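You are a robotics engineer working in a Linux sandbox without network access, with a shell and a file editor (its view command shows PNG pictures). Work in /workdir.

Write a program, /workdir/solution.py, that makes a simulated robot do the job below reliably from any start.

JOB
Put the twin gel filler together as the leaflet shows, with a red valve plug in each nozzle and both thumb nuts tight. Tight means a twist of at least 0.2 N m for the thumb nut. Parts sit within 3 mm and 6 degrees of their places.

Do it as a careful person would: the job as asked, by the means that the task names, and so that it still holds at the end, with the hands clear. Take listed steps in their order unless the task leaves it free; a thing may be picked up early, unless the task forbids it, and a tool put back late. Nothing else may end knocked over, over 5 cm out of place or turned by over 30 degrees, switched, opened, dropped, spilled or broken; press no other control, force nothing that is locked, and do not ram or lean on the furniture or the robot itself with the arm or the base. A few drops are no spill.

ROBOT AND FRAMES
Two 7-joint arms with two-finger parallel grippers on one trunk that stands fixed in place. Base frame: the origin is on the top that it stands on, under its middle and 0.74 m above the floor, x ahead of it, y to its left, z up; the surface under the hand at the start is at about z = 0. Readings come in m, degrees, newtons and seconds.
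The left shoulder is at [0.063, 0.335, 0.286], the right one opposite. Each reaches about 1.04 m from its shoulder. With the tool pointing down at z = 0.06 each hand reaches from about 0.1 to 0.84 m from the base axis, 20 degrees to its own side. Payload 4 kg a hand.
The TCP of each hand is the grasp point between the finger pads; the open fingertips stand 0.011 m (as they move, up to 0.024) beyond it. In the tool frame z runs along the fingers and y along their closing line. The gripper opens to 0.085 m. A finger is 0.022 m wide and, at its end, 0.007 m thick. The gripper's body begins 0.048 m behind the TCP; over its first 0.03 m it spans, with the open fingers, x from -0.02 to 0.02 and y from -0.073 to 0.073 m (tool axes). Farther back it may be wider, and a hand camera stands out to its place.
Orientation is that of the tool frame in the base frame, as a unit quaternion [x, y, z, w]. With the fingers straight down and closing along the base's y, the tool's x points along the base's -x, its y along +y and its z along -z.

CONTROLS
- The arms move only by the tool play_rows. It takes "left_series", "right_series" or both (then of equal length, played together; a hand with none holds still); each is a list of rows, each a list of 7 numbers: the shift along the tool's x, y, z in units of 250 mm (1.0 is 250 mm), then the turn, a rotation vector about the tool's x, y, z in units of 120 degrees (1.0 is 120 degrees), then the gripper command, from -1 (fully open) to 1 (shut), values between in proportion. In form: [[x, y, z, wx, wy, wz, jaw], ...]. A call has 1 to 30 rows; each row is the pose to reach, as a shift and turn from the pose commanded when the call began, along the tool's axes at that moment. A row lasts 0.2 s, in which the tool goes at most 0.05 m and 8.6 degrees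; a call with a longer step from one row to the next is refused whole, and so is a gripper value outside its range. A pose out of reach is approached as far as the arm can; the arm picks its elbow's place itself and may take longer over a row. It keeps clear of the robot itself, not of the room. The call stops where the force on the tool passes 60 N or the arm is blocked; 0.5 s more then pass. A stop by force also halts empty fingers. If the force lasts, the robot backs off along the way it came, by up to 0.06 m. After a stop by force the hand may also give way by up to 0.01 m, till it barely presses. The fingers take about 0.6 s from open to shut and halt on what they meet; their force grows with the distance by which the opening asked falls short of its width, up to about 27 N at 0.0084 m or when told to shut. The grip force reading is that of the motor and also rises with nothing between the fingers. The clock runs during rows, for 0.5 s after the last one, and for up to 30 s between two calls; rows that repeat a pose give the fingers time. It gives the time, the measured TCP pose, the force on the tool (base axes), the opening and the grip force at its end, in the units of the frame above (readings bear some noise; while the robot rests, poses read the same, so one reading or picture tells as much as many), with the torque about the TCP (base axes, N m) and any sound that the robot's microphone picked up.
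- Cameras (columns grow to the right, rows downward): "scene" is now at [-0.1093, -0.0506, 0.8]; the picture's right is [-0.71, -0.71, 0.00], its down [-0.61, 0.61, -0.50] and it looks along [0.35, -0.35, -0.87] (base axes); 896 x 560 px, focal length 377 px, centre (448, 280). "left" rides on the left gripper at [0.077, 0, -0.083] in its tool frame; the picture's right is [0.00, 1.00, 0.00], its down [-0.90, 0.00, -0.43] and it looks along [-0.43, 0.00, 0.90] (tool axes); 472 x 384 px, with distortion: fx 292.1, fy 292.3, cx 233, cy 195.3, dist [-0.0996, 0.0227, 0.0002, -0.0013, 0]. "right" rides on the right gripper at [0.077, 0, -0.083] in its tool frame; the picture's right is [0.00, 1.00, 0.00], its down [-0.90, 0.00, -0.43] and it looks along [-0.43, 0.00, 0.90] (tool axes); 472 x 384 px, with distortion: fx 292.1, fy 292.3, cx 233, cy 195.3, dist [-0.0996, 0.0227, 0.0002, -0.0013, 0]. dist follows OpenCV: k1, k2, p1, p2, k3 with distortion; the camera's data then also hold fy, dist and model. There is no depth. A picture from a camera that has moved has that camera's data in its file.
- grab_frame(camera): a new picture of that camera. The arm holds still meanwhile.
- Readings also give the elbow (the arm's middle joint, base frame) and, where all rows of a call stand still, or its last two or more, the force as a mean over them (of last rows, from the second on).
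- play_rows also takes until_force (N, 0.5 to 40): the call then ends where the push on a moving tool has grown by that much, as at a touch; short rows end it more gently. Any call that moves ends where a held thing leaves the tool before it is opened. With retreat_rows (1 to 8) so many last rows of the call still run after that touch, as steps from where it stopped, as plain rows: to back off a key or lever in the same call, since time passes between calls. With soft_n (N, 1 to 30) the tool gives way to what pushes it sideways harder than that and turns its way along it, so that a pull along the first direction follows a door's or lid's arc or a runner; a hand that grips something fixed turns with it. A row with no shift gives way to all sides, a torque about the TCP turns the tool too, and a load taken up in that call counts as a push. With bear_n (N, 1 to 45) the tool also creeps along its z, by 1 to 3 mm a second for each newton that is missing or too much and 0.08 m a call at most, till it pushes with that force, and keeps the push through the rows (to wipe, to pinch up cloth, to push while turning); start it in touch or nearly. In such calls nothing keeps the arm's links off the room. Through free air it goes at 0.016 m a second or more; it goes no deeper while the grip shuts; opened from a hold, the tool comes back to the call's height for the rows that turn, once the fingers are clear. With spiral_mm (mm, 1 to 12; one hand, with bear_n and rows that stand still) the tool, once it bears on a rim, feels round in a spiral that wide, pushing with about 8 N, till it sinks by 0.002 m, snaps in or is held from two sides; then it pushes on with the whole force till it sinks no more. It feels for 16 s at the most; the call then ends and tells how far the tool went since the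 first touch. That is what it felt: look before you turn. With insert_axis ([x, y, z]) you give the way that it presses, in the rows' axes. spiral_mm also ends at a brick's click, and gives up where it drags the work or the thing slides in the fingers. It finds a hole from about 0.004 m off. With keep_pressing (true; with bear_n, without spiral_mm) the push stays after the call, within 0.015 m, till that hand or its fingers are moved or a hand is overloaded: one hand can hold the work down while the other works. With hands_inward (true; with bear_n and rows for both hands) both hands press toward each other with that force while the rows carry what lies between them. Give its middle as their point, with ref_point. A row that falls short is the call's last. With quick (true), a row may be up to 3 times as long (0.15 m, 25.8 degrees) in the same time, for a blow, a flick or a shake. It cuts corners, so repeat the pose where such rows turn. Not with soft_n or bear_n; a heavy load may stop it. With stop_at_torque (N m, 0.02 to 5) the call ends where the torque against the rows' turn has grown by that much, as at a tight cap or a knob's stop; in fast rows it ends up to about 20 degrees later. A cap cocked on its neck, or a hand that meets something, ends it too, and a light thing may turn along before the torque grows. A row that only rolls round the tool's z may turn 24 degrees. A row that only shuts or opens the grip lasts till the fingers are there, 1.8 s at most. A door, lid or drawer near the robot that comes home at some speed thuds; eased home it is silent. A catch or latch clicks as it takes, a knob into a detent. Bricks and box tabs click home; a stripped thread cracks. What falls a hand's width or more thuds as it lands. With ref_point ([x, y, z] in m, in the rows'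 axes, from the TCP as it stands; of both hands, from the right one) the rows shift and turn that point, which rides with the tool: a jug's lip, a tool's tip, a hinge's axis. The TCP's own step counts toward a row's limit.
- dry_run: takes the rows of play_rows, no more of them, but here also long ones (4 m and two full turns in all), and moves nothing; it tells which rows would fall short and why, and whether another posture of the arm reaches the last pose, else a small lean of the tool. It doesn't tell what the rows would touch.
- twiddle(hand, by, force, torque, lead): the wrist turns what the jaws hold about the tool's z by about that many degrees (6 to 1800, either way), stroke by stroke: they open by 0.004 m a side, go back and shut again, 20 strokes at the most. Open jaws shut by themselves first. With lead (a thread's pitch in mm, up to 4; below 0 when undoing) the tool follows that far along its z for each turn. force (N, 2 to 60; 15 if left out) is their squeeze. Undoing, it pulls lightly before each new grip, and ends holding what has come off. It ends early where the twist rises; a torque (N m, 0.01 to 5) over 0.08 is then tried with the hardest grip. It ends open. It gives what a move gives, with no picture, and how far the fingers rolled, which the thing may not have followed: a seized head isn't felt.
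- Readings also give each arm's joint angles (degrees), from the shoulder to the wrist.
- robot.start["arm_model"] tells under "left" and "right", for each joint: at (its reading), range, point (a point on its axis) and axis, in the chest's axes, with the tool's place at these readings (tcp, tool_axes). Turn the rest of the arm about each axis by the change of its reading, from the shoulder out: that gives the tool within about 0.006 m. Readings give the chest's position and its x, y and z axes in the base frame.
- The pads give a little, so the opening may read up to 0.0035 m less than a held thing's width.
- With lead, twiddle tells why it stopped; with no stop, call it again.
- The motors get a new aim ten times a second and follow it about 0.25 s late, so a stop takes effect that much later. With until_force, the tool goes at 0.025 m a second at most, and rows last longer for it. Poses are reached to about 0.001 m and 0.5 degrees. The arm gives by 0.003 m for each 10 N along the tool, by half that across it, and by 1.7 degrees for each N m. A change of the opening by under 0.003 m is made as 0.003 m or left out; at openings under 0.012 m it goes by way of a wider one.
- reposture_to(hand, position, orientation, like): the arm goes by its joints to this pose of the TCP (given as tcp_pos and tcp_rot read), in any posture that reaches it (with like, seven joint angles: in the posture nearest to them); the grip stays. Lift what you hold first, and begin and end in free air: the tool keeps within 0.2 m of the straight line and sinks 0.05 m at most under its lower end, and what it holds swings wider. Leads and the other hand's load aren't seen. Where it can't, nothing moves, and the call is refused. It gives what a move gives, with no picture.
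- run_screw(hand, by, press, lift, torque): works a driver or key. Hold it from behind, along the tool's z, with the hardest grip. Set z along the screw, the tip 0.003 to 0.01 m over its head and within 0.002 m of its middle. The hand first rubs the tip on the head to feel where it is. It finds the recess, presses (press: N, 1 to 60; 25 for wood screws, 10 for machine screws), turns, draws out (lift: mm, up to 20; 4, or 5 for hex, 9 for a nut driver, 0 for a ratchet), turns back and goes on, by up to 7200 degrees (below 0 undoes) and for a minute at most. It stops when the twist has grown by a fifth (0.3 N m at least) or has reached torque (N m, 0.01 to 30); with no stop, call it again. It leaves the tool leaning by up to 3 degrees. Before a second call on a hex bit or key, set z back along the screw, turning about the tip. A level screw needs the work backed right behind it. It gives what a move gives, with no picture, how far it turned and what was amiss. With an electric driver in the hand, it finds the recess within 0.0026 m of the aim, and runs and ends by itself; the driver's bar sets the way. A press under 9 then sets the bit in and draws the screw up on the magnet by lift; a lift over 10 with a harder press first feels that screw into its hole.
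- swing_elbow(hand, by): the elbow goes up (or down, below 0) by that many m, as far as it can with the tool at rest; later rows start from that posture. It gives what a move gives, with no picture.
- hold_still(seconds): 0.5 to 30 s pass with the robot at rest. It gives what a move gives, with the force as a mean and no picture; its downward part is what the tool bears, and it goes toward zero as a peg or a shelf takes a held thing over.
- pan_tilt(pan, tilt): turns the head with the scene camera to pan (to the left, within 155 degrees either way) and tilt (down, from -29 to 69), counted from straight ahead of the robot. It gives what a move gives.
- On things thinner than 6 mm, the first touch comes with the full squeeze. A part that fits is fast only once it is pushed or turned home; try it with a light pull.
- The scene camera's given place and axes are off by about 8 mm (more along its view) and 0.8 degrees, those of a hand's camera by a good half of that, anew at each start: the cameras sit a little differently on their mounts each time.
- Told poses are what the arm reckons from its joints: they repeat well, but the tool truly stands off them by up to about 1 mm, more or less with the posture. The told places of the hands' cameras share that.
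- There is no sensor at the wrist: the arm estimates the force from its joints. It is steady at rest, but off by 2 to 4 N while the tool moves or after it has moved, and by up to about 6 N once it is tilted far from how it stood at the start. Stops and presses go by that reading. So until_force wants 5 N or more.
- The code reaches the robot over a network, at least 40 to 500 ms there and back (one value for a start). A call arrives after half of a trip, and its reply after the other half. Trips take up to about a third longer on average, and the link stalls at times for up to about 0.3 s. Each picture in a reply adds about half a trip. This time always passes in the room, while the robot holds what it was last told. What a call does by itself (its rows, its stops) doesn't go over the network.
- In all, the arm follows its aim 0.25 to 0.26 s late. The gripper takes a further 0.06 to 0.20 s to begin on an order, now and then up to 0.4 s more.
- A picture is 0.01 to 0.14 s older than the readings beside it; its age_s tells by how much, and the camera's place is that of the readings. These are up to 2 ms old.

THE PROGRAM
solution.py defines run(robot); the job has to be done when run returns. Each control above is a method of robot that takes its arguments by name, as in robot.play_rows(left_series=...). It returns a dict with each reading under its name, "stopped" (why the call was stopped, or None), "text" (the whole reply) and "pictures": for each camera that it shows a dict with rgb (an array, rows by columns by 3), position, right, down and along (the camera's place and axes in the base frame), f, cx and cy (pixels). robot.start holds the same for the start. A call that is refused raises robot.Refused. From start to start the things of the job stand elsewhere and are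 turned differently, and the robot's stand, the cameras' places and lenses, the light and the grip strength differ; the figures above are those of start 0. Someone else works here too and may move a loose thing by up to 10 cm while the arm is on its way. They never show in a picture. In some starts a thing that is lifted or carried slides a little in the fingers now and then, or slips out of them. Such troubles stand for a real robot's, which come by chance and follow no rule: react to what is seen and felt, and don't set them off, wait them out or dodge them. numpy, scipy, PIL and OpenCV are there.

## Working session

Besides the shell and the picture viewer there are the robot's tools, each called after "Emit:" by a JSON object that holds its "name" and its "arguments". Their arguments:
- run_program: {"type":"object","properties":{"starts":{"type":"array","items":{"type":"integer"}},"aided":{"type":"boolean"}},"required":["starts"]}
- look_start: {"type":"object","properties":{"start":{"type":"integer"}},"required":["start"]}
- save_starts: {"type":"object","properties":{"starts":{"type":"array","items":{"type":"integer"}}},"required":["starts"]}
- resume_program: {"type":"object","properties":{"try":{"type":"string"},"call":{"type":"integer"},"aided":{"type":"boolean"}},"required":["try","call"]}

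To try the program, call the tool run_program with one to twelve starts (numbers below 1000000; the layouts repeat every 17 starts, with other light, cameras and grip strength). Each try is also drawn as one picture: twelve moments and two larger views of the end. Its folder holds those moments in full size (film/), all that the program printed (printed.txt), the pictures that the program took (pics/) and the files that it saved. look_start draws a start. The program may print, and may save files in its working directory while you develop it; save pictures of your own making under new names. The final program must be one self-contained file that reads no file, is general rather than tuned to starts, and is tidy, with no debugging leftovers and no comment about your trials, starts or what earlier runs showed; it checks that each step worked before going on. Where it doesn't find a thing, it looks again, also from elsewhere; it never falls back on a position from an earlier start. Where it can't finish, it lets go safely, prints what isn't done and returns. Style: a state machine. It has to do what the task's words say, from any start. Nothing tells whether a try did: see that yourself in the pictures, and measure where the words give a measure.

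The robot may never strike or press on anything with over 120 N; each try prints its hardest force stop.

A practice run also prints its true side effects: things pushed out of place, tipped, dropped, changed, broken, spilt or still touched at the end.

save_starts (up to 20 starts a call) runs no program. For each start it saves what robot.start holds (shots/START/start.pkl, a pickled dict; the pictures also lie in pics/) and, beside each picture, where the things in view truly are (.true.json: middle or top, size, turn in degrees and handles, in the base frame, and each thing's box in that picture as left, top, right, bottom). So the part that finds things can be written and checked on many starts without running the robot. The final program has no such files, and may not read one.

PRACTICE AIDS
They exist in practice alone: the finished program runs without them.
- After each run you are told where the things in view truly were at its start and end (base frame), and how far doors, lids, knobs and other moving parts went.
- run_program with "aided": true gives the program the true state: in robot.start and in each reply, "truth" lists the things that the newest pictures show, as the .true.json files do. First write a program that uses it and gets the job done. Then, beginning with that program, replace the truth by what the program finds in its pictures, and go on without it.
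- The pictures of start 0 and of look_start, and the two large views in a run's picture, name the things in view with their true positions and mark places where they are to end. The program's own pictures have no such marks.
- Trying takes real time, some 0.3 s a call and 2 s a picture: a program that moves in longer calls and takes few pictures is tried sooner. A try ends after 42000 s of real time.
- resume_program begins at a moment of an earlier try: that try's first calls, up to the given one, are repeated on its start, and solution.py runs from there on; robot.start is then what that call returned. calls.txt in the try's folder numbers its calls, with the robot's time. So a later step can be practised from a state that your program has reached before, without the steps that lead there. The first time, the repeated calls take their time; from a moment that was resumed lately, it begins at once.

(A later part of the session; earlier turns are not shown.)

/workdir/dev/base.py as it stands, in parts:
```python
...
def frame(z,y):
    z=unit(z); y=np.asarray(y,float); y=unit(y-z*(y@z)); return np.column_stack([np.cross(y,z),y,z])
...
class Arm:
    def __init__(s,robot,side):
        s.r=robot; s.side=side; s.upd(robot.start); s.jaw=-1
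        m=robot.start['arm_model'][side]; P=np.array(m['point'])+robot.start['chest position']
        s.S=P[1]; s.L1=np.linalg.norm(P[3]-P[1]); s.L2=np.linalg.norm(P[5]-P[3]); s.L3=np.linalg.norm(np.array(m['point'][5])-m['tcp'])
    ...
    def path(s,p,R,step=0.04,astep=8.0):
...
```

View /tmp/a.png

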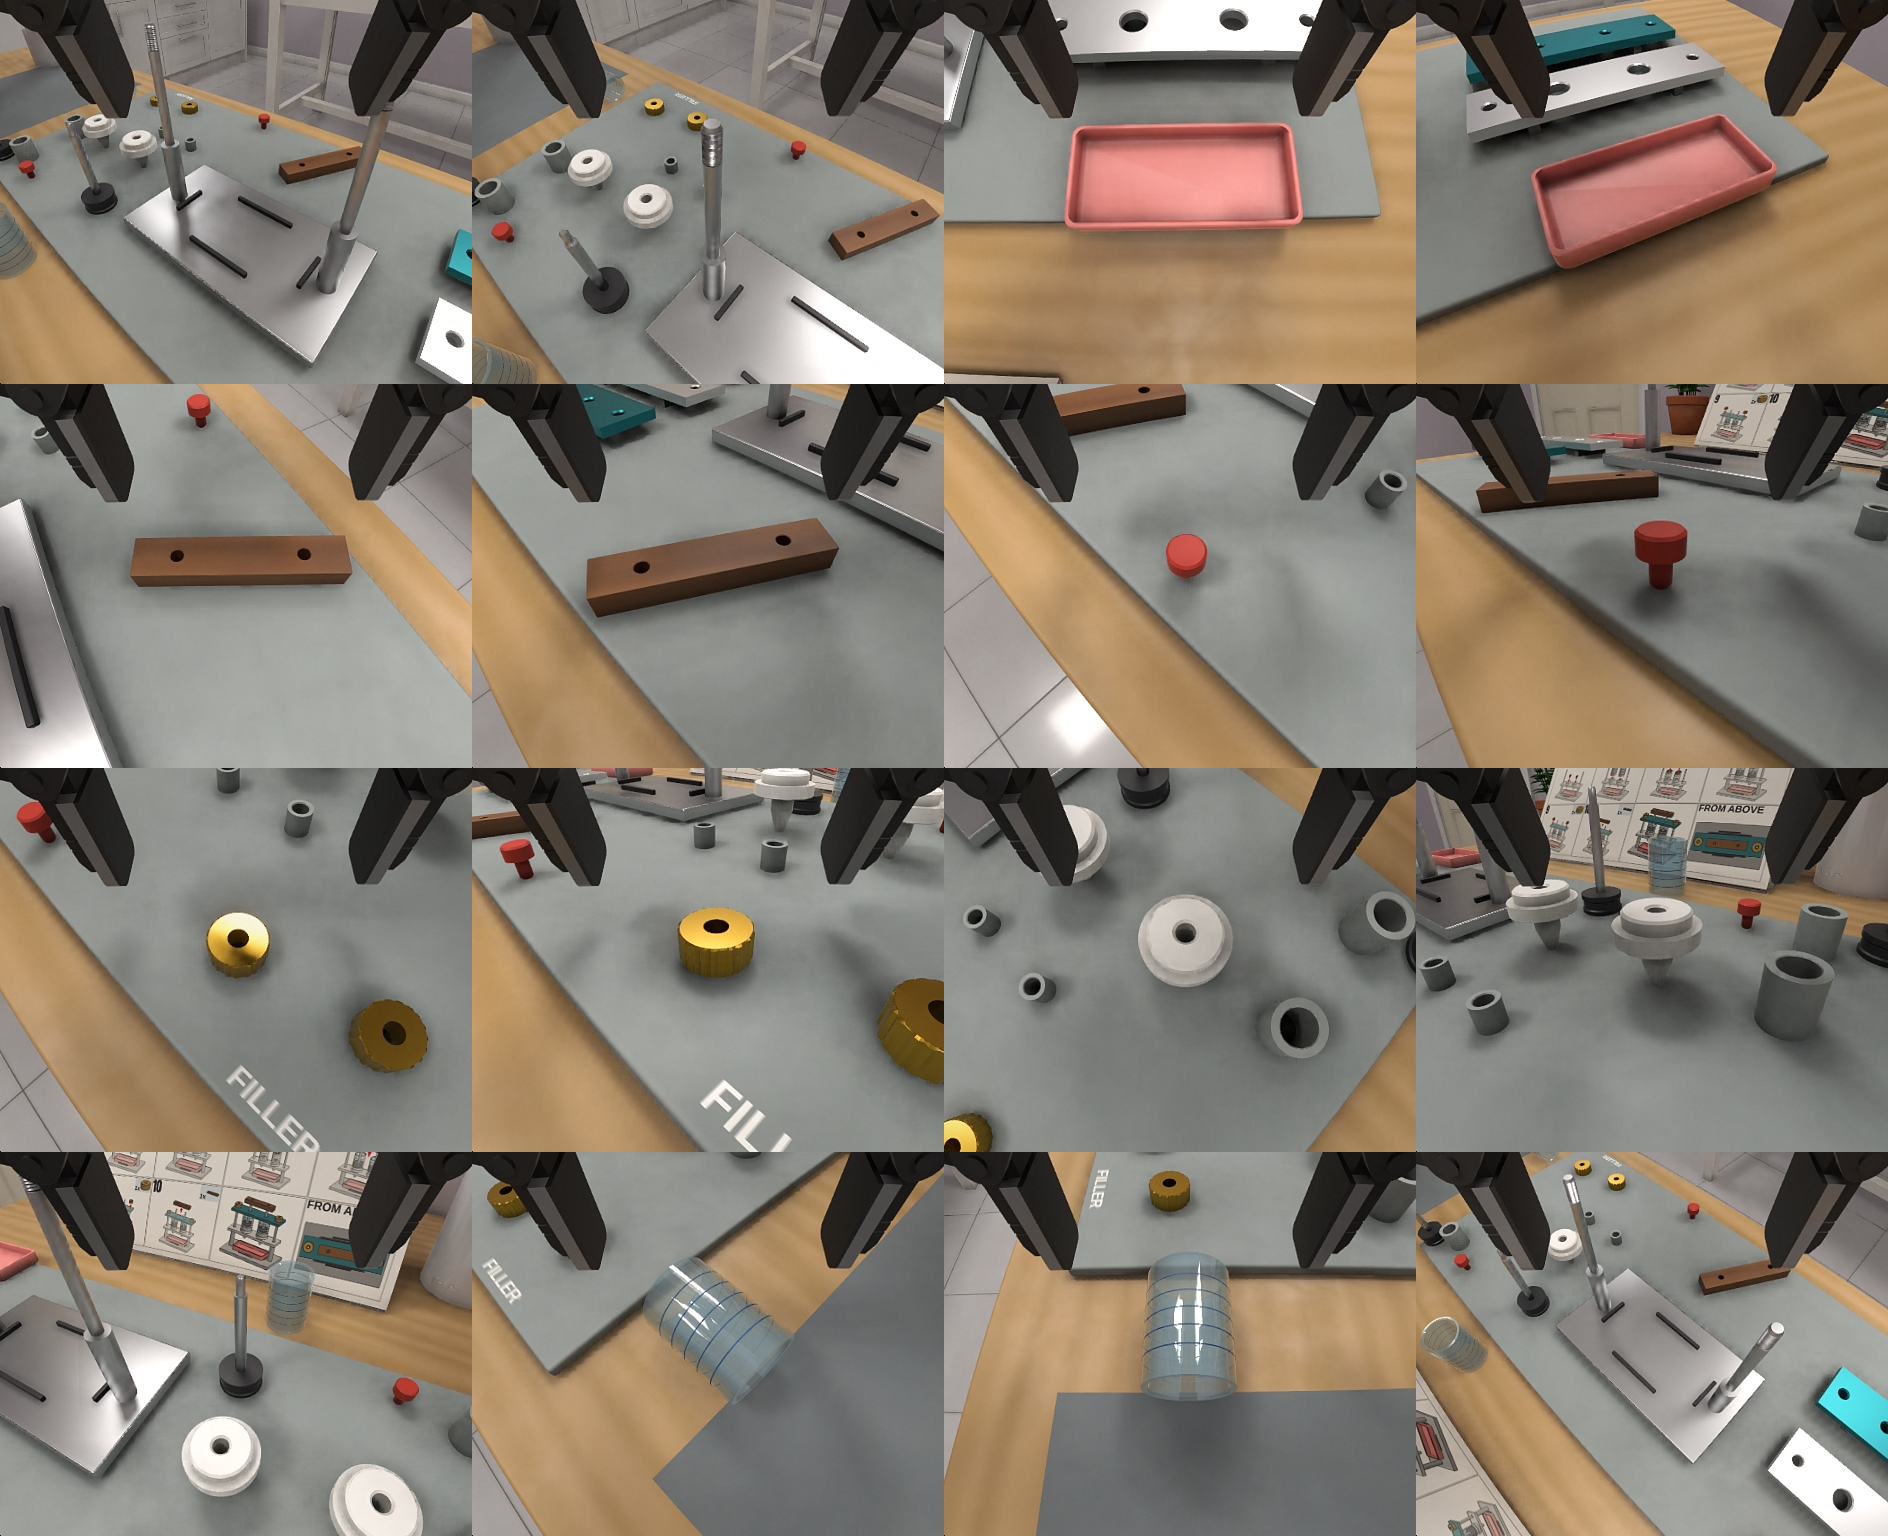

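```bash
cd /workdir && cat > dev/vis.py <<'EOF'
import numpy as np, cv2, pickle
from scipy.spatial.transform import Rotation as Rot
UP=np.array([0,0,1.0])
def unit(v):
    v=np.asarray(v,float); return v/np.maximum(np.linalg.norm(v,axis=-1,keepdims=True),1e-12)
def pose(p=(0,0,0),R=np.eye(3)):
    T=np.eye(4); T[:3,:3]=R; T[:3,3]=p; return T
def turn(v): return Rot.from_rotvec(v,degrees=True).as_matrix()
def apply(T,X): return np.asarray(X)@T[:3,:3].T+T[:3,3]
inv=np.linalg.inv
class Mount:
    def __init__(s): s.T=np.eye(4)
class View:
    def __init__(s,pic,mount):
        s.rgb=pic['rgb']; s.img=cv2.GaussianBlur(s.rgb.astype(np.float32),(0,0),0.6)
        s.f=np.array([pic['f'],pic.get('fy',pic['f'])]); s.c=np.array([pic['cx'],pic['cy']]); s.dist=np.array(pic.get('dist',np.zeros(5)),float)
        s.told=pose(pic['position'],Rot.from_matrix(np.column_stack([pic['right'],pic['down'],pic['along']])).as_matrix()); s.mount=mount
    @property
    def T(s): return s.told@s.mount.T
    def project(s,X):
        Y=apply(inv(s.T),X); z=np.maximum(Y[...,2],1e-3); x=np.clip(Y[...,0]/z,-1.5,1.5); y=np.clip(Y[...,1]/z,-1.5,1.5)
        k1,k2,p1,p2,_=s.dist; r2=x*x+y*y; k=1+k1*r2+k2*r2*r2
        return np.stack([x*k+2*p1*x*y+p2*(r2+2*x*x),y*k+p1*(r2+2*y*y)+2*p2*x*y],-1)*s.f+s.c
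    def rays(s,uv):
        K=np.array([[s.f[0],0,s.c[0]],[0,s.f[1],s.c[1]],[0,0,1]])
        xy=cv2.undistortPoints(np.asarray(uv,float).reshape(-1,1,2),K,s.dist)[:,0]
        return np.column_stack([xy,np.ones(len(xy))])@s.T[:3,:3].T
    def hit(s,uv,z):
        d=s.rays(uv); c=s.T[:3,3]; return c+d*((z-c[2])/d[:,2])[:,None]
    def sample(s,uv,img=None):
        return cv2.remap(s.img if img is None else img,uv.astype(np.float32),None,cv2.INTER_LINEAR,borderMode=cv2.BORDER_REPLICATE)
def load(path,mount):
    d=pickle.load(open(path,'rb')); v=View(d['pic'],mount); v.d=d; return v
def rect(v,o,ex,ey,xr,yr,res=0.0002):
    "plane picture with a mm grid"
    xs=np.arange(xr[0],xr[1],res); ys=np.arange(yr[1],yr[0],-res)
    X=np.asarray(o)+xs[None,:,None]*np.asarray(ex)+ys[:,None,None]*np.asarray(ey)
    im=cv2.remap(v.rgb,v.project(X).astype(np.float32),None,cv2.INTER_CUBIC).copy()
    for x in np.arange(np.ceil(xr[0]/0.005)*0.005,xr[1],0.005):
        i=int(round((x-xr[0])/res)); big=round(x*1000)%10==0
        im[::4 if big else 12,min(i,len(xs)-1)]=(0,255,0)
        if big: cv2.putText(im,str(round(x*1000)),(i+1,12),0,0.35,(255,255,0),1)
    for y in np.arange(np.ceil(yr[0]/0.005)*0.005,yr[1],0.005):
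        i=int(round((yr[1]-y)/res)); big=round(y*1000)%10==0
        im[min(i,len(ys)-1),::4 if big else 12]=(0,255,0)
        if big: cv2.putText(im,str(round(y*1000)),(1,i-1),0,0.35,(255,255,0),1)
    return im
def save(path,ims,cols=None):
    cols=cols or len(ims); h=max(i.shape[0] for i in ims); w=max(i.shape[1] for i in ims)
    W=np.zeros((h*((len(ims)+cols-1)//cols),w*cols,3),np.uint8)
    for k,i in enumerate(ims): W[(k//cols)*h:(k//cols)*h+i.shape[0],(k%cols)*w:(k%cols)*w+i.shape[1]]=i
    cv2.imwrite(path,W[...,::-1])
EOF
cat > dev/sfm.py <<'EOF'
# hand-eye from plate holes
import sys; sys.path.insert(0,'/workdir/dev')
from vis import *
from scipy.optimize import least_squares
m=Mount(); V=[load(f'runs/006_start15/plates{k}.pkl',m) for k in range(7)]+[load(f'runs/006_start15/{k}.pkl',m) for k in ('pan0','pan1')]
u=unit([1,-1,0]); w=unit([1,1,0])
H0=np.array([np.array(c)+u*s for c,ss in (([0.679,-0.516,0.026],(-.078,-.032,.032,.078)),([0.738,-0.457,0.026],(-.078,-.032,.032,.078))) for s in ss])
ims=[rect(V[k],[0.7085,-0.4865,0.026],u,w,(-.11,.11),(-.08,.08),0.00025) for k in (1,3)]
save('/tmp/a.png',ims)
EOF
python3 dev/sfm.py
```

```text
(no output)
```

View /tmp/a.png

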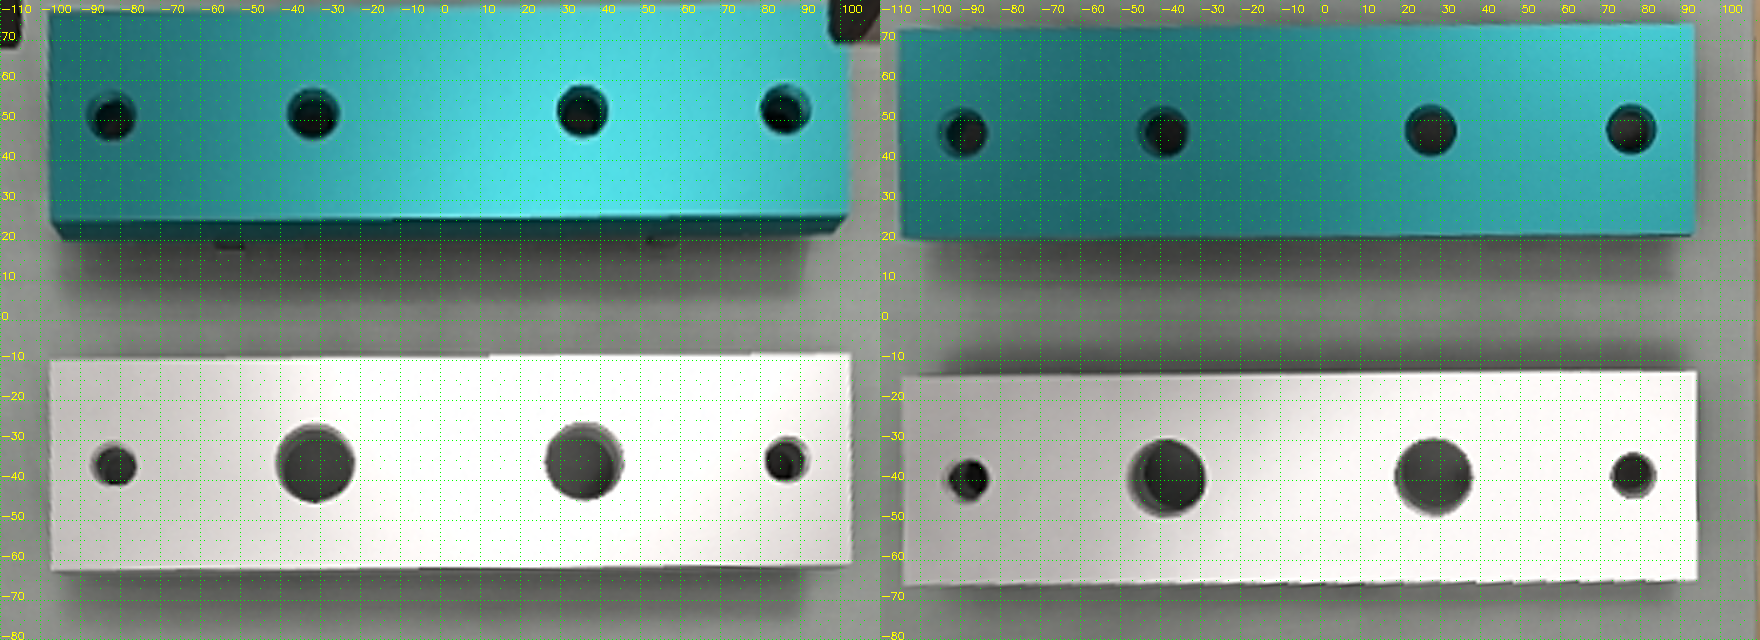

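```bash
cd /workdir && cat >> dev/vis.py <<'EOF'

class Shape:
    """Edges (mm) and solids of a thing in its own frame."""
    def __init__(s): s.X=[]; s.D=[]; s.tag=[]; s.sides=[]; s.cyls=[]; s.boxes=[]
    def line(s,a,b,tag='',gap=3.0):
        a,b=np.array(a,float),np.array(b,float); n=s._n(np.linalg.norm(b-a)/gap,3)
        s.X.append((a+(b-a)*((np.arange(n)+0.5)/n)[:,None])/1000); s.D.append(np.tile(unit(b-a),(n,1))); s.tag+= [tag]*n; return s
    def _n(s,v,lo): return s.fixed if getattr(s,'fixed',0) else max(lo,int(v))
    def ring(s,r,z,x=0,y=0,tag=''):
        n=int(np.clip(4*r,20,48)) if not getattr(s,'fixed',0) else 32; a=np.arange(n)*2*np.pi/n
        s.X.append(np.column_stack([x+r*np.cos(a),y+r*np.sin(a),np.full(n,z)])/1000); s.D.append(np.column_stack([-np.sin(a),np.cos(a),0*a])); s.tag+=[tag]*n; return s
    def side(s,r0,z0,r1,z1,x=0,y=0,tag=''):
        s.sides.append((np.array([x,y,r0,z0,r1,z1])/1000,s._n(abs(z1-z0)/2.5,3),tag)); return s
    def cyl(s,r,z0,z1,x=0,y=0,tag='',rings=(0,1),solid=True):
        s.side(r,z0,r,z1,x,y,tag+'.side')
        for k in rings: s.ring(r,(z0,z1)[k],x,y,tag+('.bot','.top')[k])
        if solid: s.cyls.append(np.array([x,y,(z0+z1)/2,r,(z1-z0)/2])/1000)
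        return s
    def rect(s,hx,hy,z,x=0,y=0,tag='',cut=0):
        for k in (-1,1):
            s.line((x-hx+cut,y+k*hy,z),(x+hx-cut,y+k*hy,z),tag+'.long'); s.line((x+k*hx,y-hy+cut,z),(x+k*hx,y+hy-cut,z),tag+'.short')
        return s
    def box(s,hx,hy,z0,z1,x=0,y=0,tag='',rects=(0,1)):
        for k in rects: s.rect(hx,hy,(z0,z1)[k],x,y,tag+('.bot','.top')[k])
        s.boxes.append(np.array([x,y,(z0+z1)/2,hx,hy,(z1-z0)/2])/1000); return s
    def edges(s,eye):
        X=list(s.X); D=list(s.D); tag=list(s.tag)
        for (x,y,r0,z0,r1,z1),n,t in s.sides:
            e=eye[:2]-(x,y); d=np.linalg.norm(e); c=(r0+(r1-r0)*(eye[2]-z0)/(z1-z0))/max(d,1e-9)
            if abs(c)>=1: 
                if not getattr(s,'fixed',0): continue
                c=np.clip(c,-1,1)
            k=((np.arange(n)+0.5)/n)[:,None]
            for a in np.arctan2(e[1],e[0])+np.array([-1,1])*np.arccos(c):
                A=np.array([x+r0*np.cos(a),y+r0*np.sin(a),z0]); B=np.array([x+r1*np.cos(a),y+r1*np.sin(a),z1])
                X.append(A+(B-A)*k); D.append(np.tile(unit(B-A),(n,1))); tag+=[t]*n
        s.lasttag=np.array(tag)
        return np.vstack(X),np.vstack(D)
    def hides(s,X,eye,grow=-0.0003):
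        d=eye-X; d[np.abs(d)<1e-9]=1e-9; out=np.zeros(len(X),bool)
        for b in s.boxes:
            t0=(b[:3]-b[3:]-grow-X)/d; t1=(b[:3]+b[3:]+grow-X)/d
            out|=np.maximum(np.minimum(t0,t1).max(1),0)<np.minimum(np.maximum(t0,t1).min(1),1)
        for x,y,z,r,h in s.cyls:
            o=X[:,:2]-(x,y); a=(d[:,:2]**2).sum(1); b=(o*d[:,:2]).sum(1); q=b*b-a*((o*o).sum(1)-(r+grow)**2); w=np.sqrt(np.maximum(q,0))
            t0=(z-h-grow-X[:,2])/d[:,2]; t1=(z+h+grow-X[:,2])/d[:,2]
            out|=(q>0)&(np.maximum.reduce([(-b-w)/a,np.minimum(t0,t1),0*a])<np.minimum.reduce([(-b+w)/a,np.maximum(t0,t1),0*a+1]))
        return out
class Body:
    def __init__(s,shape,T): s.shape=shape; s.T=T
def finger_mask(v):
    if not hasattr(v,'fm'):
        m=np.zeros(v.rgb.shape[:2],np.uint8)
        dark=(v.img.max(2)<75).astype(np.uint8); dark[:225]=0
        n,l=cv2.connectedComponents(cv2.morphologyEx(dark,cv2.MORPH_CLOSE,np.ones((9,9))))
        for k in set(l[-1])-{0}:
            cv2.fillConvexPoly(m,cv2.convexHull(np.argwhere(l==k)[:,::-1]),1)
        v.fm=cv2.dilate(m,np.ones((13,13)))
    return v.fm
def visible(v,b,others=(),fingers=True):
    eye=v.T[:3,3]; X,D=b.shape.edges(apply(inv(b.T),eye)); X=apply(b.T,X); D=D@b.T[:3,:3].T
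    uv=v.project(X); h,w=v.rgb.shape[:2]
    ok=(uv[:,0]>4)&(uv[:,0]<w-5)&(uv[:,1]>4)&(uv[:,1]<h-5)&((X-eye)@v.T[:3,2]>0.02)
    if fingers: ok&=finger_mask(v)[np.clip(uv[:,1].astype(int),0,h-1),np.clip(uv[:,0].astype(int),0,w-1)]==0
    for o in {b,*others}:
        Ti=inv(o.T); ok&=~o.shape.hides(apply(Ti,X),apply(Ti,eye))
    return X,D,uv,ok
def measure(v,X,D,uv,sig,img=None):
    t=unit(v.project(X+D*1e-4)-uv); n=np.column_stack([-t[:,1],t[:,0]])
    step=max(0.5,sig/4); s=np.arange(-12,13)*step
    P=v.sample(uv[:,None]+s[None,:,None]*n[:,None],img).reshape(len(X),len(s),-1)
    g=np.linalg.norm(P[:,2:]-P[:,:-2],axis=2)/(2*step); s=s[1:-1]
    pk=np.zeros_like(g); pk[:,1:-1]=np.where((g[:,1:-1]>=g[:,:-2])&(g[:,1:-1]>g[:,2:]),g[:,1:-1],0)
    k=np.clip((pk*np.exp(-0.5*(s/sig)**2)).argmax(1),1,len(s)-2); i=np.arange(len(X))
    a,b,c=g[i,k-1],g[i,k],g[i,k+1]
    off=s[k]+step*np.clip(0.5*(a-c)/np.minimum(a-2*b+c,-1e-6),-1,1)
    return n,off,pk[i,k]**2/(pk[i,k]**2+8**2)
def draw(v,bodies,scale=3,box=None,fingers=True):
    im=cv2.resize(v.rgb,None,fx=scale,fy=scale,interpolation=cv2.INTER_CUBIC); pts=[]
    for b in bodies:
        X,D,uv,ok=visible(v,b,bodies,fingers); pts.append(uv[ok])
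        for p in uv[ok]: cv2.circle(im,tuple(np.round((p+0.5)*scale-0.5).astype(int)),1,(0,255,0),-1)
    if box:
        c=(np.vstack(pts).max(0)+np.vstack(pts).min(0))/2*scale if len(np.vstack(pts)) else np.array([236,192])*scale
        x0=int(np.clip(c[0]-box/2,0,max(0,im.shape[1]-box))); y0=int(np.clip(c[1]-box/2,0,max(0,im.shape[0]-box))); im=im[y0:y0+box,x0:x0+box]
    return im
def bundle(views,build,x0,scale,sigs,mount=None,fingers=True,verbose=True):
    """development: fit named numbers; build(dict)->bodies"""
    keys=list(scale); x=dict(x0); base=mount.T.copy() if mount else None
    for sig in sigs:
        B=build(x); rows=[]; Bs=[build({**x,k:x[k]+0.01}) for k in keys]
        for v in views:
            eye=v.T[:3,3]
            for j,b in enumerate(B):
                X,D,uv,ok=visible(v,b,B,fingers)
                if not ok.any(): continue
                tags=b.shape.lasttag[ok]
                n,off,w=measure(v,X[ok],D[ok],uv[ok],sig); J=[]
                for Bk in Bs:
                    X2=apply(Bk[j].T,Bk[j].shape.edges(apply(inv(Bk[j].T),eye))[0])[ok]
                    J.append(((v.project(X2)-uv[ok])*n).sum(1)/0.01)
                if mount:
                    T0=mount.T.copy()
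                    for k in range(6):
                        e=np.zeros(6); e[k]=0.01; mount.T=T0@pose(e[:3]/1000,turn(e[3:])); J.append(((v.project(X[ok])-uv[ok])*n).sum(1)/0.01)
                    mount.T=T0
                rows.append((np.array(J).T,off,w,tags))
        J,off,w,tags=[np.concatenate(c) for c in zip(*rows)]
        pr=np.array([1/scale[k] for k in keys]+([1/20]*3+[1/2]*3 if mount else [])); d=np.zeros(J.shape[1])
        for it in range(8):
            W=w/(1+((off-J@d)/max(0.5,sig*0.4))**2); d=np.linalg.solve((J.T*W)@J+np.diag(pr**2),(J.T*W)@off)
        for k,e in zip(keys,d): x[k]+=e
        if mount: mount.T=mount.T@pose(d[-6:-3]/1000,turn(d[-3:]))
    r=off-J@d
    if verbose:
        print('rms',np.sqrt((W*r*r).sum()/W.sum()).round(3),'inl',(np.abs(r)<0.7).mean().round(2),{k:round(float(x[k]),2) for k in keys})
        if mount: print('mount',np.round(mount.T[:3,3]*1000,2),np.round(Rot.from_matrix(mount.T[:3,:3]).as_rotvec(degrees=True),3))
    return x
def S():
    s=Shape(); s.fixed=12; return s
def at(x,y,z,yaw=0): return pose(np.array([x,y,z])/1000,turn([0,0,yaw]))
EOF
cat > dev/sfm.py <<'EOF'
import sys; sys.path.insert(0,'/workdir/dev')
from vis import *
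m=Mount(); m.T=pose([0,0,0.009]); V=[load(f'runs/006_start15/plates{k}.pkl',m) for k in range(7)]+[load(f'runs/006_start15/{k}.pkl',m) for k in ('pan0','pan1')]
def build(p):
    out=[]
    for n in 'nc':
        s=S().box(p['hx'],p['hy'],-8,0,rects=(1,))
        for k in(-1,1): s.ring(p[n+'ro'],0,k*p['xo']); s.ring(p[n+'ri'],0,k*p['xi'])
        out.append(Body(s,at(p[n+'x'],p[n+'y'],p['z'],p[n+'a'])))
    return out
x=dict(hx=95,hy=25,xo=80,xi=32,nro=5.5,nri=9.2,cro=6,cri=6,nx=679,ny=-516,na=135,cx=738,cy=-457,ca=135,z=26)
x=bundle(V,build,x,{k:10 for k in ('nx','ny','na','cx','cy','ca')},[10,8,6,4,3,2],m)
x=bundle(V,build,x,{k:10 for k in x},[2,1.5,1.5,1,1],m)
pickle.dump(m.T,open('dev/m15.pkl','wb'))
save('/tmp/a.png',[draw(V[k],build(x),2) for k in (1,4)])
for v in V:
    bundle([v],build,x,{k:10 for k in ('nx','ny','cx','cy','z')},[1.5,1,1])
EOF
python3 dev/sfm.py
```

```text
rms 0.368 inl 0.88 {'nx': 679.56, 'ny': -513.97, 'na': 133.96, 'cx': 739.21, 'cy': -456.42, 'ca': 133.93}
mount [ 2.31 -5.29  8.32] [-0.015 -0.088  1.451]
rms 0.264 inl 0.92 {'hx': 101.8, 'hy': 26.86, 'xo': 85.67, 'xi': 34.26, 'nro': 5.69, 'nri': 9.92, 'cro': 6.36, 'cri': 6.56, 'nx': 677.94, 'ny': -516.1, 'na': 133.96, 'cx': 741.88, 'cy': -454.4, 'ca': 133.93, 'z': 27.4}
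mount [ 2.49 -4.94 -8.12] [ 0.027 -0.09   1.442]
rms 0.255 inl 0.89 {'nx': 678.01, 'ny': -516.07, 'cx': 742.16, 'cy': -454.35, 'z': 27.34}
rms 0.222 inl 0.95 {'nx': 677.95, 'ny': -516.23, 'cx': 741.95, 'cy': -454.44, 'z': 27.5}
rms 0.183 inl 0.95 {'nx': 677.83, 'ny': -516.12, 'cx': 741.81, 'cy': -454.39, 'z': 27.42}
rms 0.212 inl 0.94 {'nx': 678.08, 'ny': -516.21, 'cx': 742.02, 'cy': -454.45, 'z': 27.14}
rms 0.206 inl 0.95 {'nx': 677.78, 'ny': -516.25, 'cx': 741.6, 'cy': -454.54, 'z': 27.43}
rms 0.222 inl 0.91 {'nx': 677.84, 'ny': -515.79, 'cx': 741.71, 'cy': -454.27, 'z': 27.28}
rms 0.254 inl 0.89 {'nx': 678.05, 'ny': -515.87, 'cx': 741.99, 'cy': -454.35, 'z': 27.51}Traceback (most recent call last):
  File "/workdir/dev/sfm.py", line 17, in <module>
    bundle([v],build,x,{k:10 for k in ('nx','ny','cx','cy','z')},[1.5,1,1])
    ~~~~~~^^^^^^^^^^^^^^^^^^^^^^^^^^^^^^^^^^^^^^^^^^^^^^^^^^^^^^^^^^^^^^^^^
  File "/workdir/dev/vis.py", line 160, in bundle
    J,off,w,tags=[np.concatenate(c) for c in zip(*rows)]
    ^^^^^^^^^^^^
ValueError: not enough values to unpack (expected 4, got 0)
```

```bash
cd /workdir && cat > dev/sfm.py <<'EOF'
import sys,glob; sys.path.insert(0,'/workdir/dev')
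from vis import *
m=Mount(); m.T=pose([0.002,-0.005,0.008],turn([0,0,0.3]))
names=[f'plates{k}' for k in range(7)]+[f'base{k}' for k in range(8)]+['pan0','pan1','post0','bar1','pis0','bar0']
V=[load(f'runs/006_start15/{k}.pkl',m) for k in names]
def build(p):
    out=[]
    for n in 'nc':
        s=S().box(p['hx'],p['hy'],-8,0,rects=(1,))
        for k in(-1,1): s.ring(p[n+'ro'],0,k*p['xo']); s.ring(p[n+'ri'],0,k*p['xi'])
        out.append(Body(s,at(p[n+'x'],p[n+'y'],p['z'],p[n+'a'])))
    s=S().box(p['bhx'],p['bhy'],0,p['bh'],rects=(1,))
    for k in (-1,1):
        s.cyl(p['sr'],p['bh'],p['sh'],k*p['px'],rings=(1,)); s.cyl(p['pr'],p['sh'],p['ph'],k*p['px'],rings=(1,))
    out.append(Body(s,at(p['bx'],p['by'],8,p['ba'])))
    return out
x=dict(hx=95,hy=25,xo=80,xi=32,nro=5.5,nri=9.2,cro=6,cri=6,nx=679,ny=-516,na=135,cx=738,cy=-457,ca=135,z=26,bx=499,by=-350,ba=135,bhx=100,bhy=55,bh=10,sr=6.5,sh=55,pr=4,ph=168,px=80)
x=bundle(V,build,x,{k:10 for k in ('nx','ny','na','cx','cy','ca','bx','by','ba')},[8,6,4,3,2],m)
x=bundle(V,build,x,{k:10 for k in x},[4,3,2,1.5,1.5,1,1],m)
pickle.dump(m.T,open('dev/m15.pkl','wb'))
save('/tmp/a.png',[draw(V[k],build(x),2) for k in (14,17)])
for n,v in zip(names,V):
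    print(n,end=' ');bundle([v],build,x,{k:1 for k in ('cx','cy','z','bx','by')},[1.5,1,1])
EOF
python3 dev/sfm.py
```

```text
rms 0.562 inl 0.65 {'nx': 680.11, 'ny': -514.41, 'na': 135.07, 'cx': 738.7, 'cy': -455.69, 'ca': 135.04, 'bx': 499.46, 'by': -348.42, 'ba': 135.1}
mount [ 1.02 -5.    8.12] [0.065 0.246 0.401]
rms 0.355 inl 0.79 {'hx': 95.05, 'hy': 25.07, 'xo': 79.97, 'xi': 32.0, 'nro': 5.22, 'nri': 9.22, 'cro': 5.91, 'cri': 6.1, 'nx': 680.07, 'ny': -514.37, 'na': 135.09, 'cx': 738.66, 'cy': -455.69, 'ca': 135.03, 'z': 26.8, 'bx': 499.65, 'by': -348.59, 'ba': 134.98, 'bhx': 99.16, 'bhy': 54.21, 'bh': 12.32, 'sr': 7.93, 'sh': 55.95, 'pr': 3.42, 'ph': 169.07, 'px': 79.93}
mount [ 1.07 -4.99  7.54] [-0.006  0.23   0.398]
plates0 rms 0.256 inl 0.89 {'cx': 738.88, 'cy': -455.7, 'z': 26.91, 'bx': 499.65, 'by': -348.57}
plates1 rms 0.241 inl 0.94 {'cx': 738.85, 'cy': -455.66, 'z': 27.01, 'bx': 499.69, 'by': -348.58}
plates2 rms 0.235 inl 0.92 {'cx': 738.52, 'cy': -455.68, 'z': 26.85, 'bx': 499.56, 'by': -348.76}
plates3 rms 0.253 inl 0.93 {'cx': 738.78, 'cy': -455.72, 'z': 26.39, 'bx': 500.4, 'by': -348.49}
plates4 rms 0.221 inl 0.95 {'cx': 738.52, 'cy': -455.82, 'z': 26.88, 'bx': 499.93, 'by': -348.83}
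plates5 rms 0.291 inl 0.87 {'cx': 738.34, 'cy': -455.53, 'z': 26.57, 'bx': 499.6, 'by': -348.41}
plates6 rms 0.258 inl 0.89 {'cx': 738.76, 'cy': -455.67, 'z': 26.65, 'bx': 499.7, 'by': -348.55}
base0 rms 0.38 inl 0.74 {'cx': 738.69, 'cy': -456.02, 'z': 26.69, 'bx': 499.32, 'by': -348.7}
base1 rms 0.358 inl 0.75 {'cx': 738.94, 'cy': -455.9, 'z': 26.41, 'bx': 499.87, 'by': -348.76}
base2 rms 0.369 inl 0.73 {'cx': 738.6, 'cy': -455.84, 'z': 26.65, 'bx': 499.63, 'by': -348.63}
base3 rms 0.408 inl 0.67 {'cx': 738.6, 'cy': -455.32, 'z': 26.08, 'bx': 499.48, 'by': -348.28}
base4 rms 0.347 inl 0.78 {'cx': 739.03, 'cy': -455.33, 'z': 26.22, 'bx': 499.29, 'by': -348.39}
base5 rms 0.355 inl 0.78 {'cx': 739.07, 'cy': -456.07, 'z': 26.69, 'bx': 499.67, 'by': -348.75}
base6 rms 0.386 inl 0.7 {'cx': 739.16, 'cy': -455.89, 'z': 26.36, 'bx': 499.41, 'by': -348.58}
base7 rms 0.432 inl 0.66 {'cx': 738.89, 'cy': -456.07, 'z': 27.4, 'bx': 499.92, 'by': -348.76}
pan0 rms 0.008 inl 1.0 {'cx': 738.66, 'cy': -455.69, 'z': 26.8, 'bx': 499.74, 'by': -348.68}
pan1 rms 0.154 inl 1.0 {'cx': 738.74, 'cy': -455.73, 'z': 27.32, 'bx': 499.65, 'by': -348.59}
post0 rms 0.496 inl 0.59 {'cx': 738.66, 'cy': -455.69, 'z': 26.8, 'bx': 499.67, 'by': -348.64}
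bar1 rms 0.154 inl 1.0 {'cx': 738.66, 'cy': -455.69, 'z': 26.71, 'bx': 499.5, 'by': -348.97}
pis0 rms 0.408 inl 0.71 {'cx': 738.66, 'cy': -455.69, 'z': 26.8, 'bx': 500.33, 'by': -349.0}
bar0 rms 0.284 inl 0.82 {'cx': 738.66, 'cy': -455.69, 'z': 26.8, 'bx': 499.36, 'by': -348.24}
```

View /tmp/a.png

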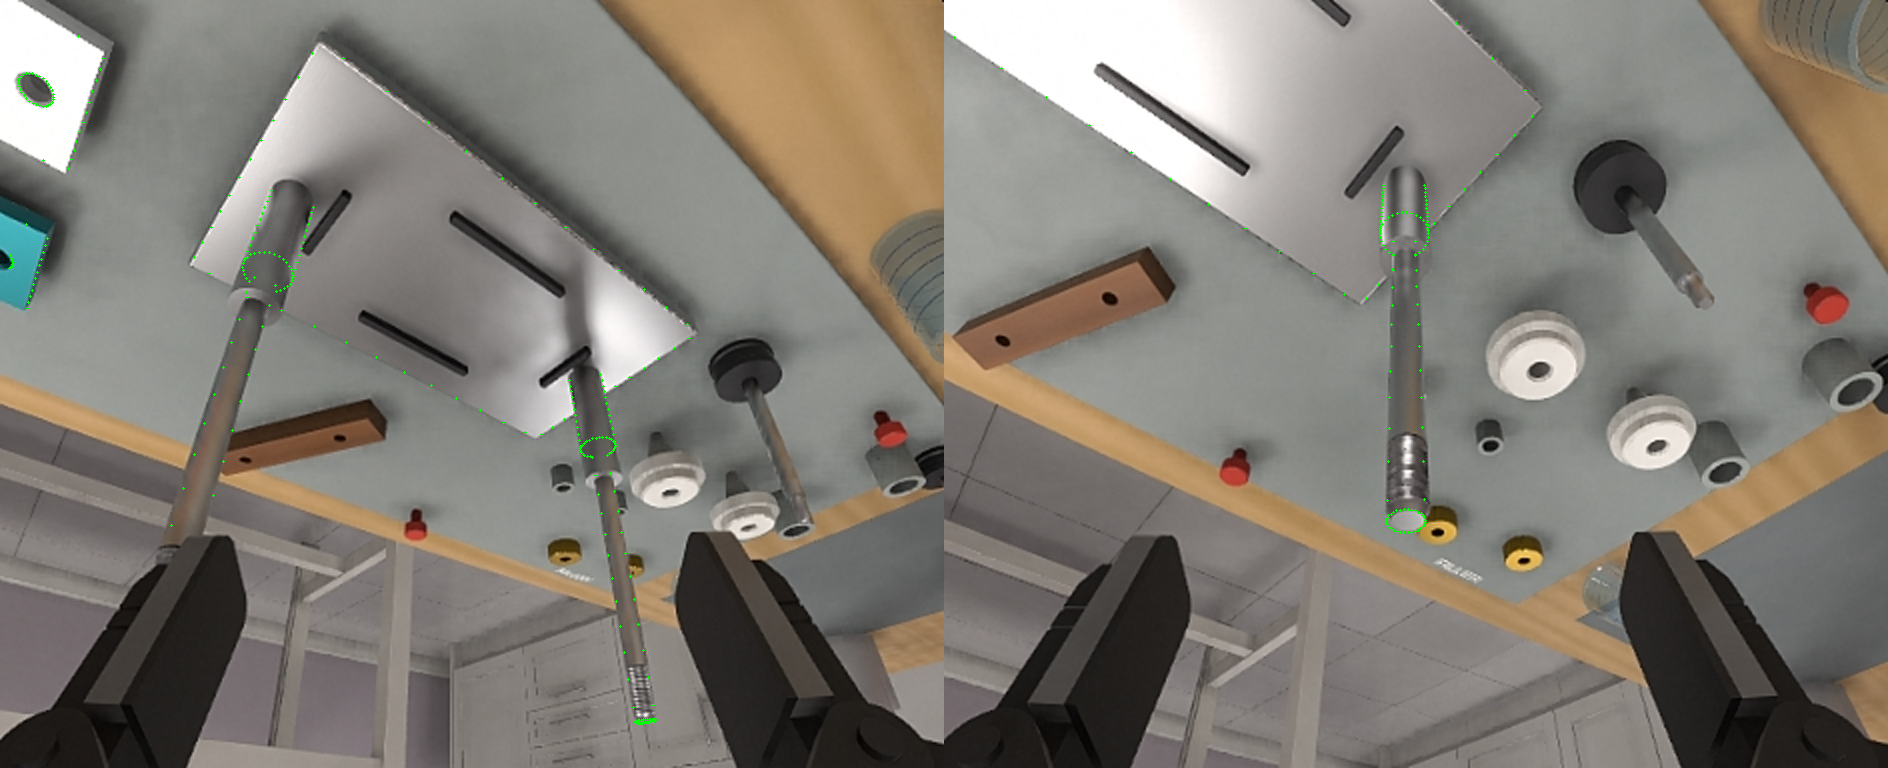

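```bash
cd /workdir && cat > dev/prof.py <<'EOF'
import sys,glob; sys.path.insert(0,'/workdir/dev')
from vis import *
m=Mount(); m.T=pickle.load(open('dev/m15.pkl','rb'))
def L(k): return load(f'runs/006_start15/{k}.pkl',m)
off=np.array([0.0008,0.0014,0.0006])
def side(k,c,xr,yr,res):
    v=L(k); c=np.array(c)+off; d=c-v.T[:3,3]; ex=unit(np.cross(d,UP)); print(k,'elev',np.degrees(np.arctan2(-d[2],np.hypot(d[0],d[1]))).round(1))
    return rect(v,c,ex,UP,xr,yr,res)
ims=[side('noz1',[0.332,-0.167,0.008],(-.03,.03),(-.01,.06),0.000125),side('plug1',[0.5515,-0.144,0.008],(-.02,.02),(-.005,.03),0.0000625),
 side('pis0',[0.358,-0.284,0.008],(-.03,.03),(-.02,.106),0.000225),side('base7',[0.4424,-0.2934,0.008],(-.025,.025),(0,.175),0.0003125)]
W=np.hstack([i[:559] for i in ims]); 
v=L('base4'); a=rect(v,[0.4996,-0.3486,0.020],unit([1,-1,0]),unit([1,1,0]),(-.105,.105),(-.06,.06),0.00025)
v=L('barrel2'); b=rect(v,np.array([0.307,0.033,0.02])+off,unit([1,-1,0]),unit([1,1,0]),(-.05,.05),(-.03,.03),0.000125)
W2=np.hstack([a[:479],b[:479]]); save('/tmp/a.png',[W,W2],1)
EOF
python3 dev/prof.py
```

```text
noz1 elev 34.7
plug1 elev 32.4
pis0 elev 52.7
base7 elev 41.7
```

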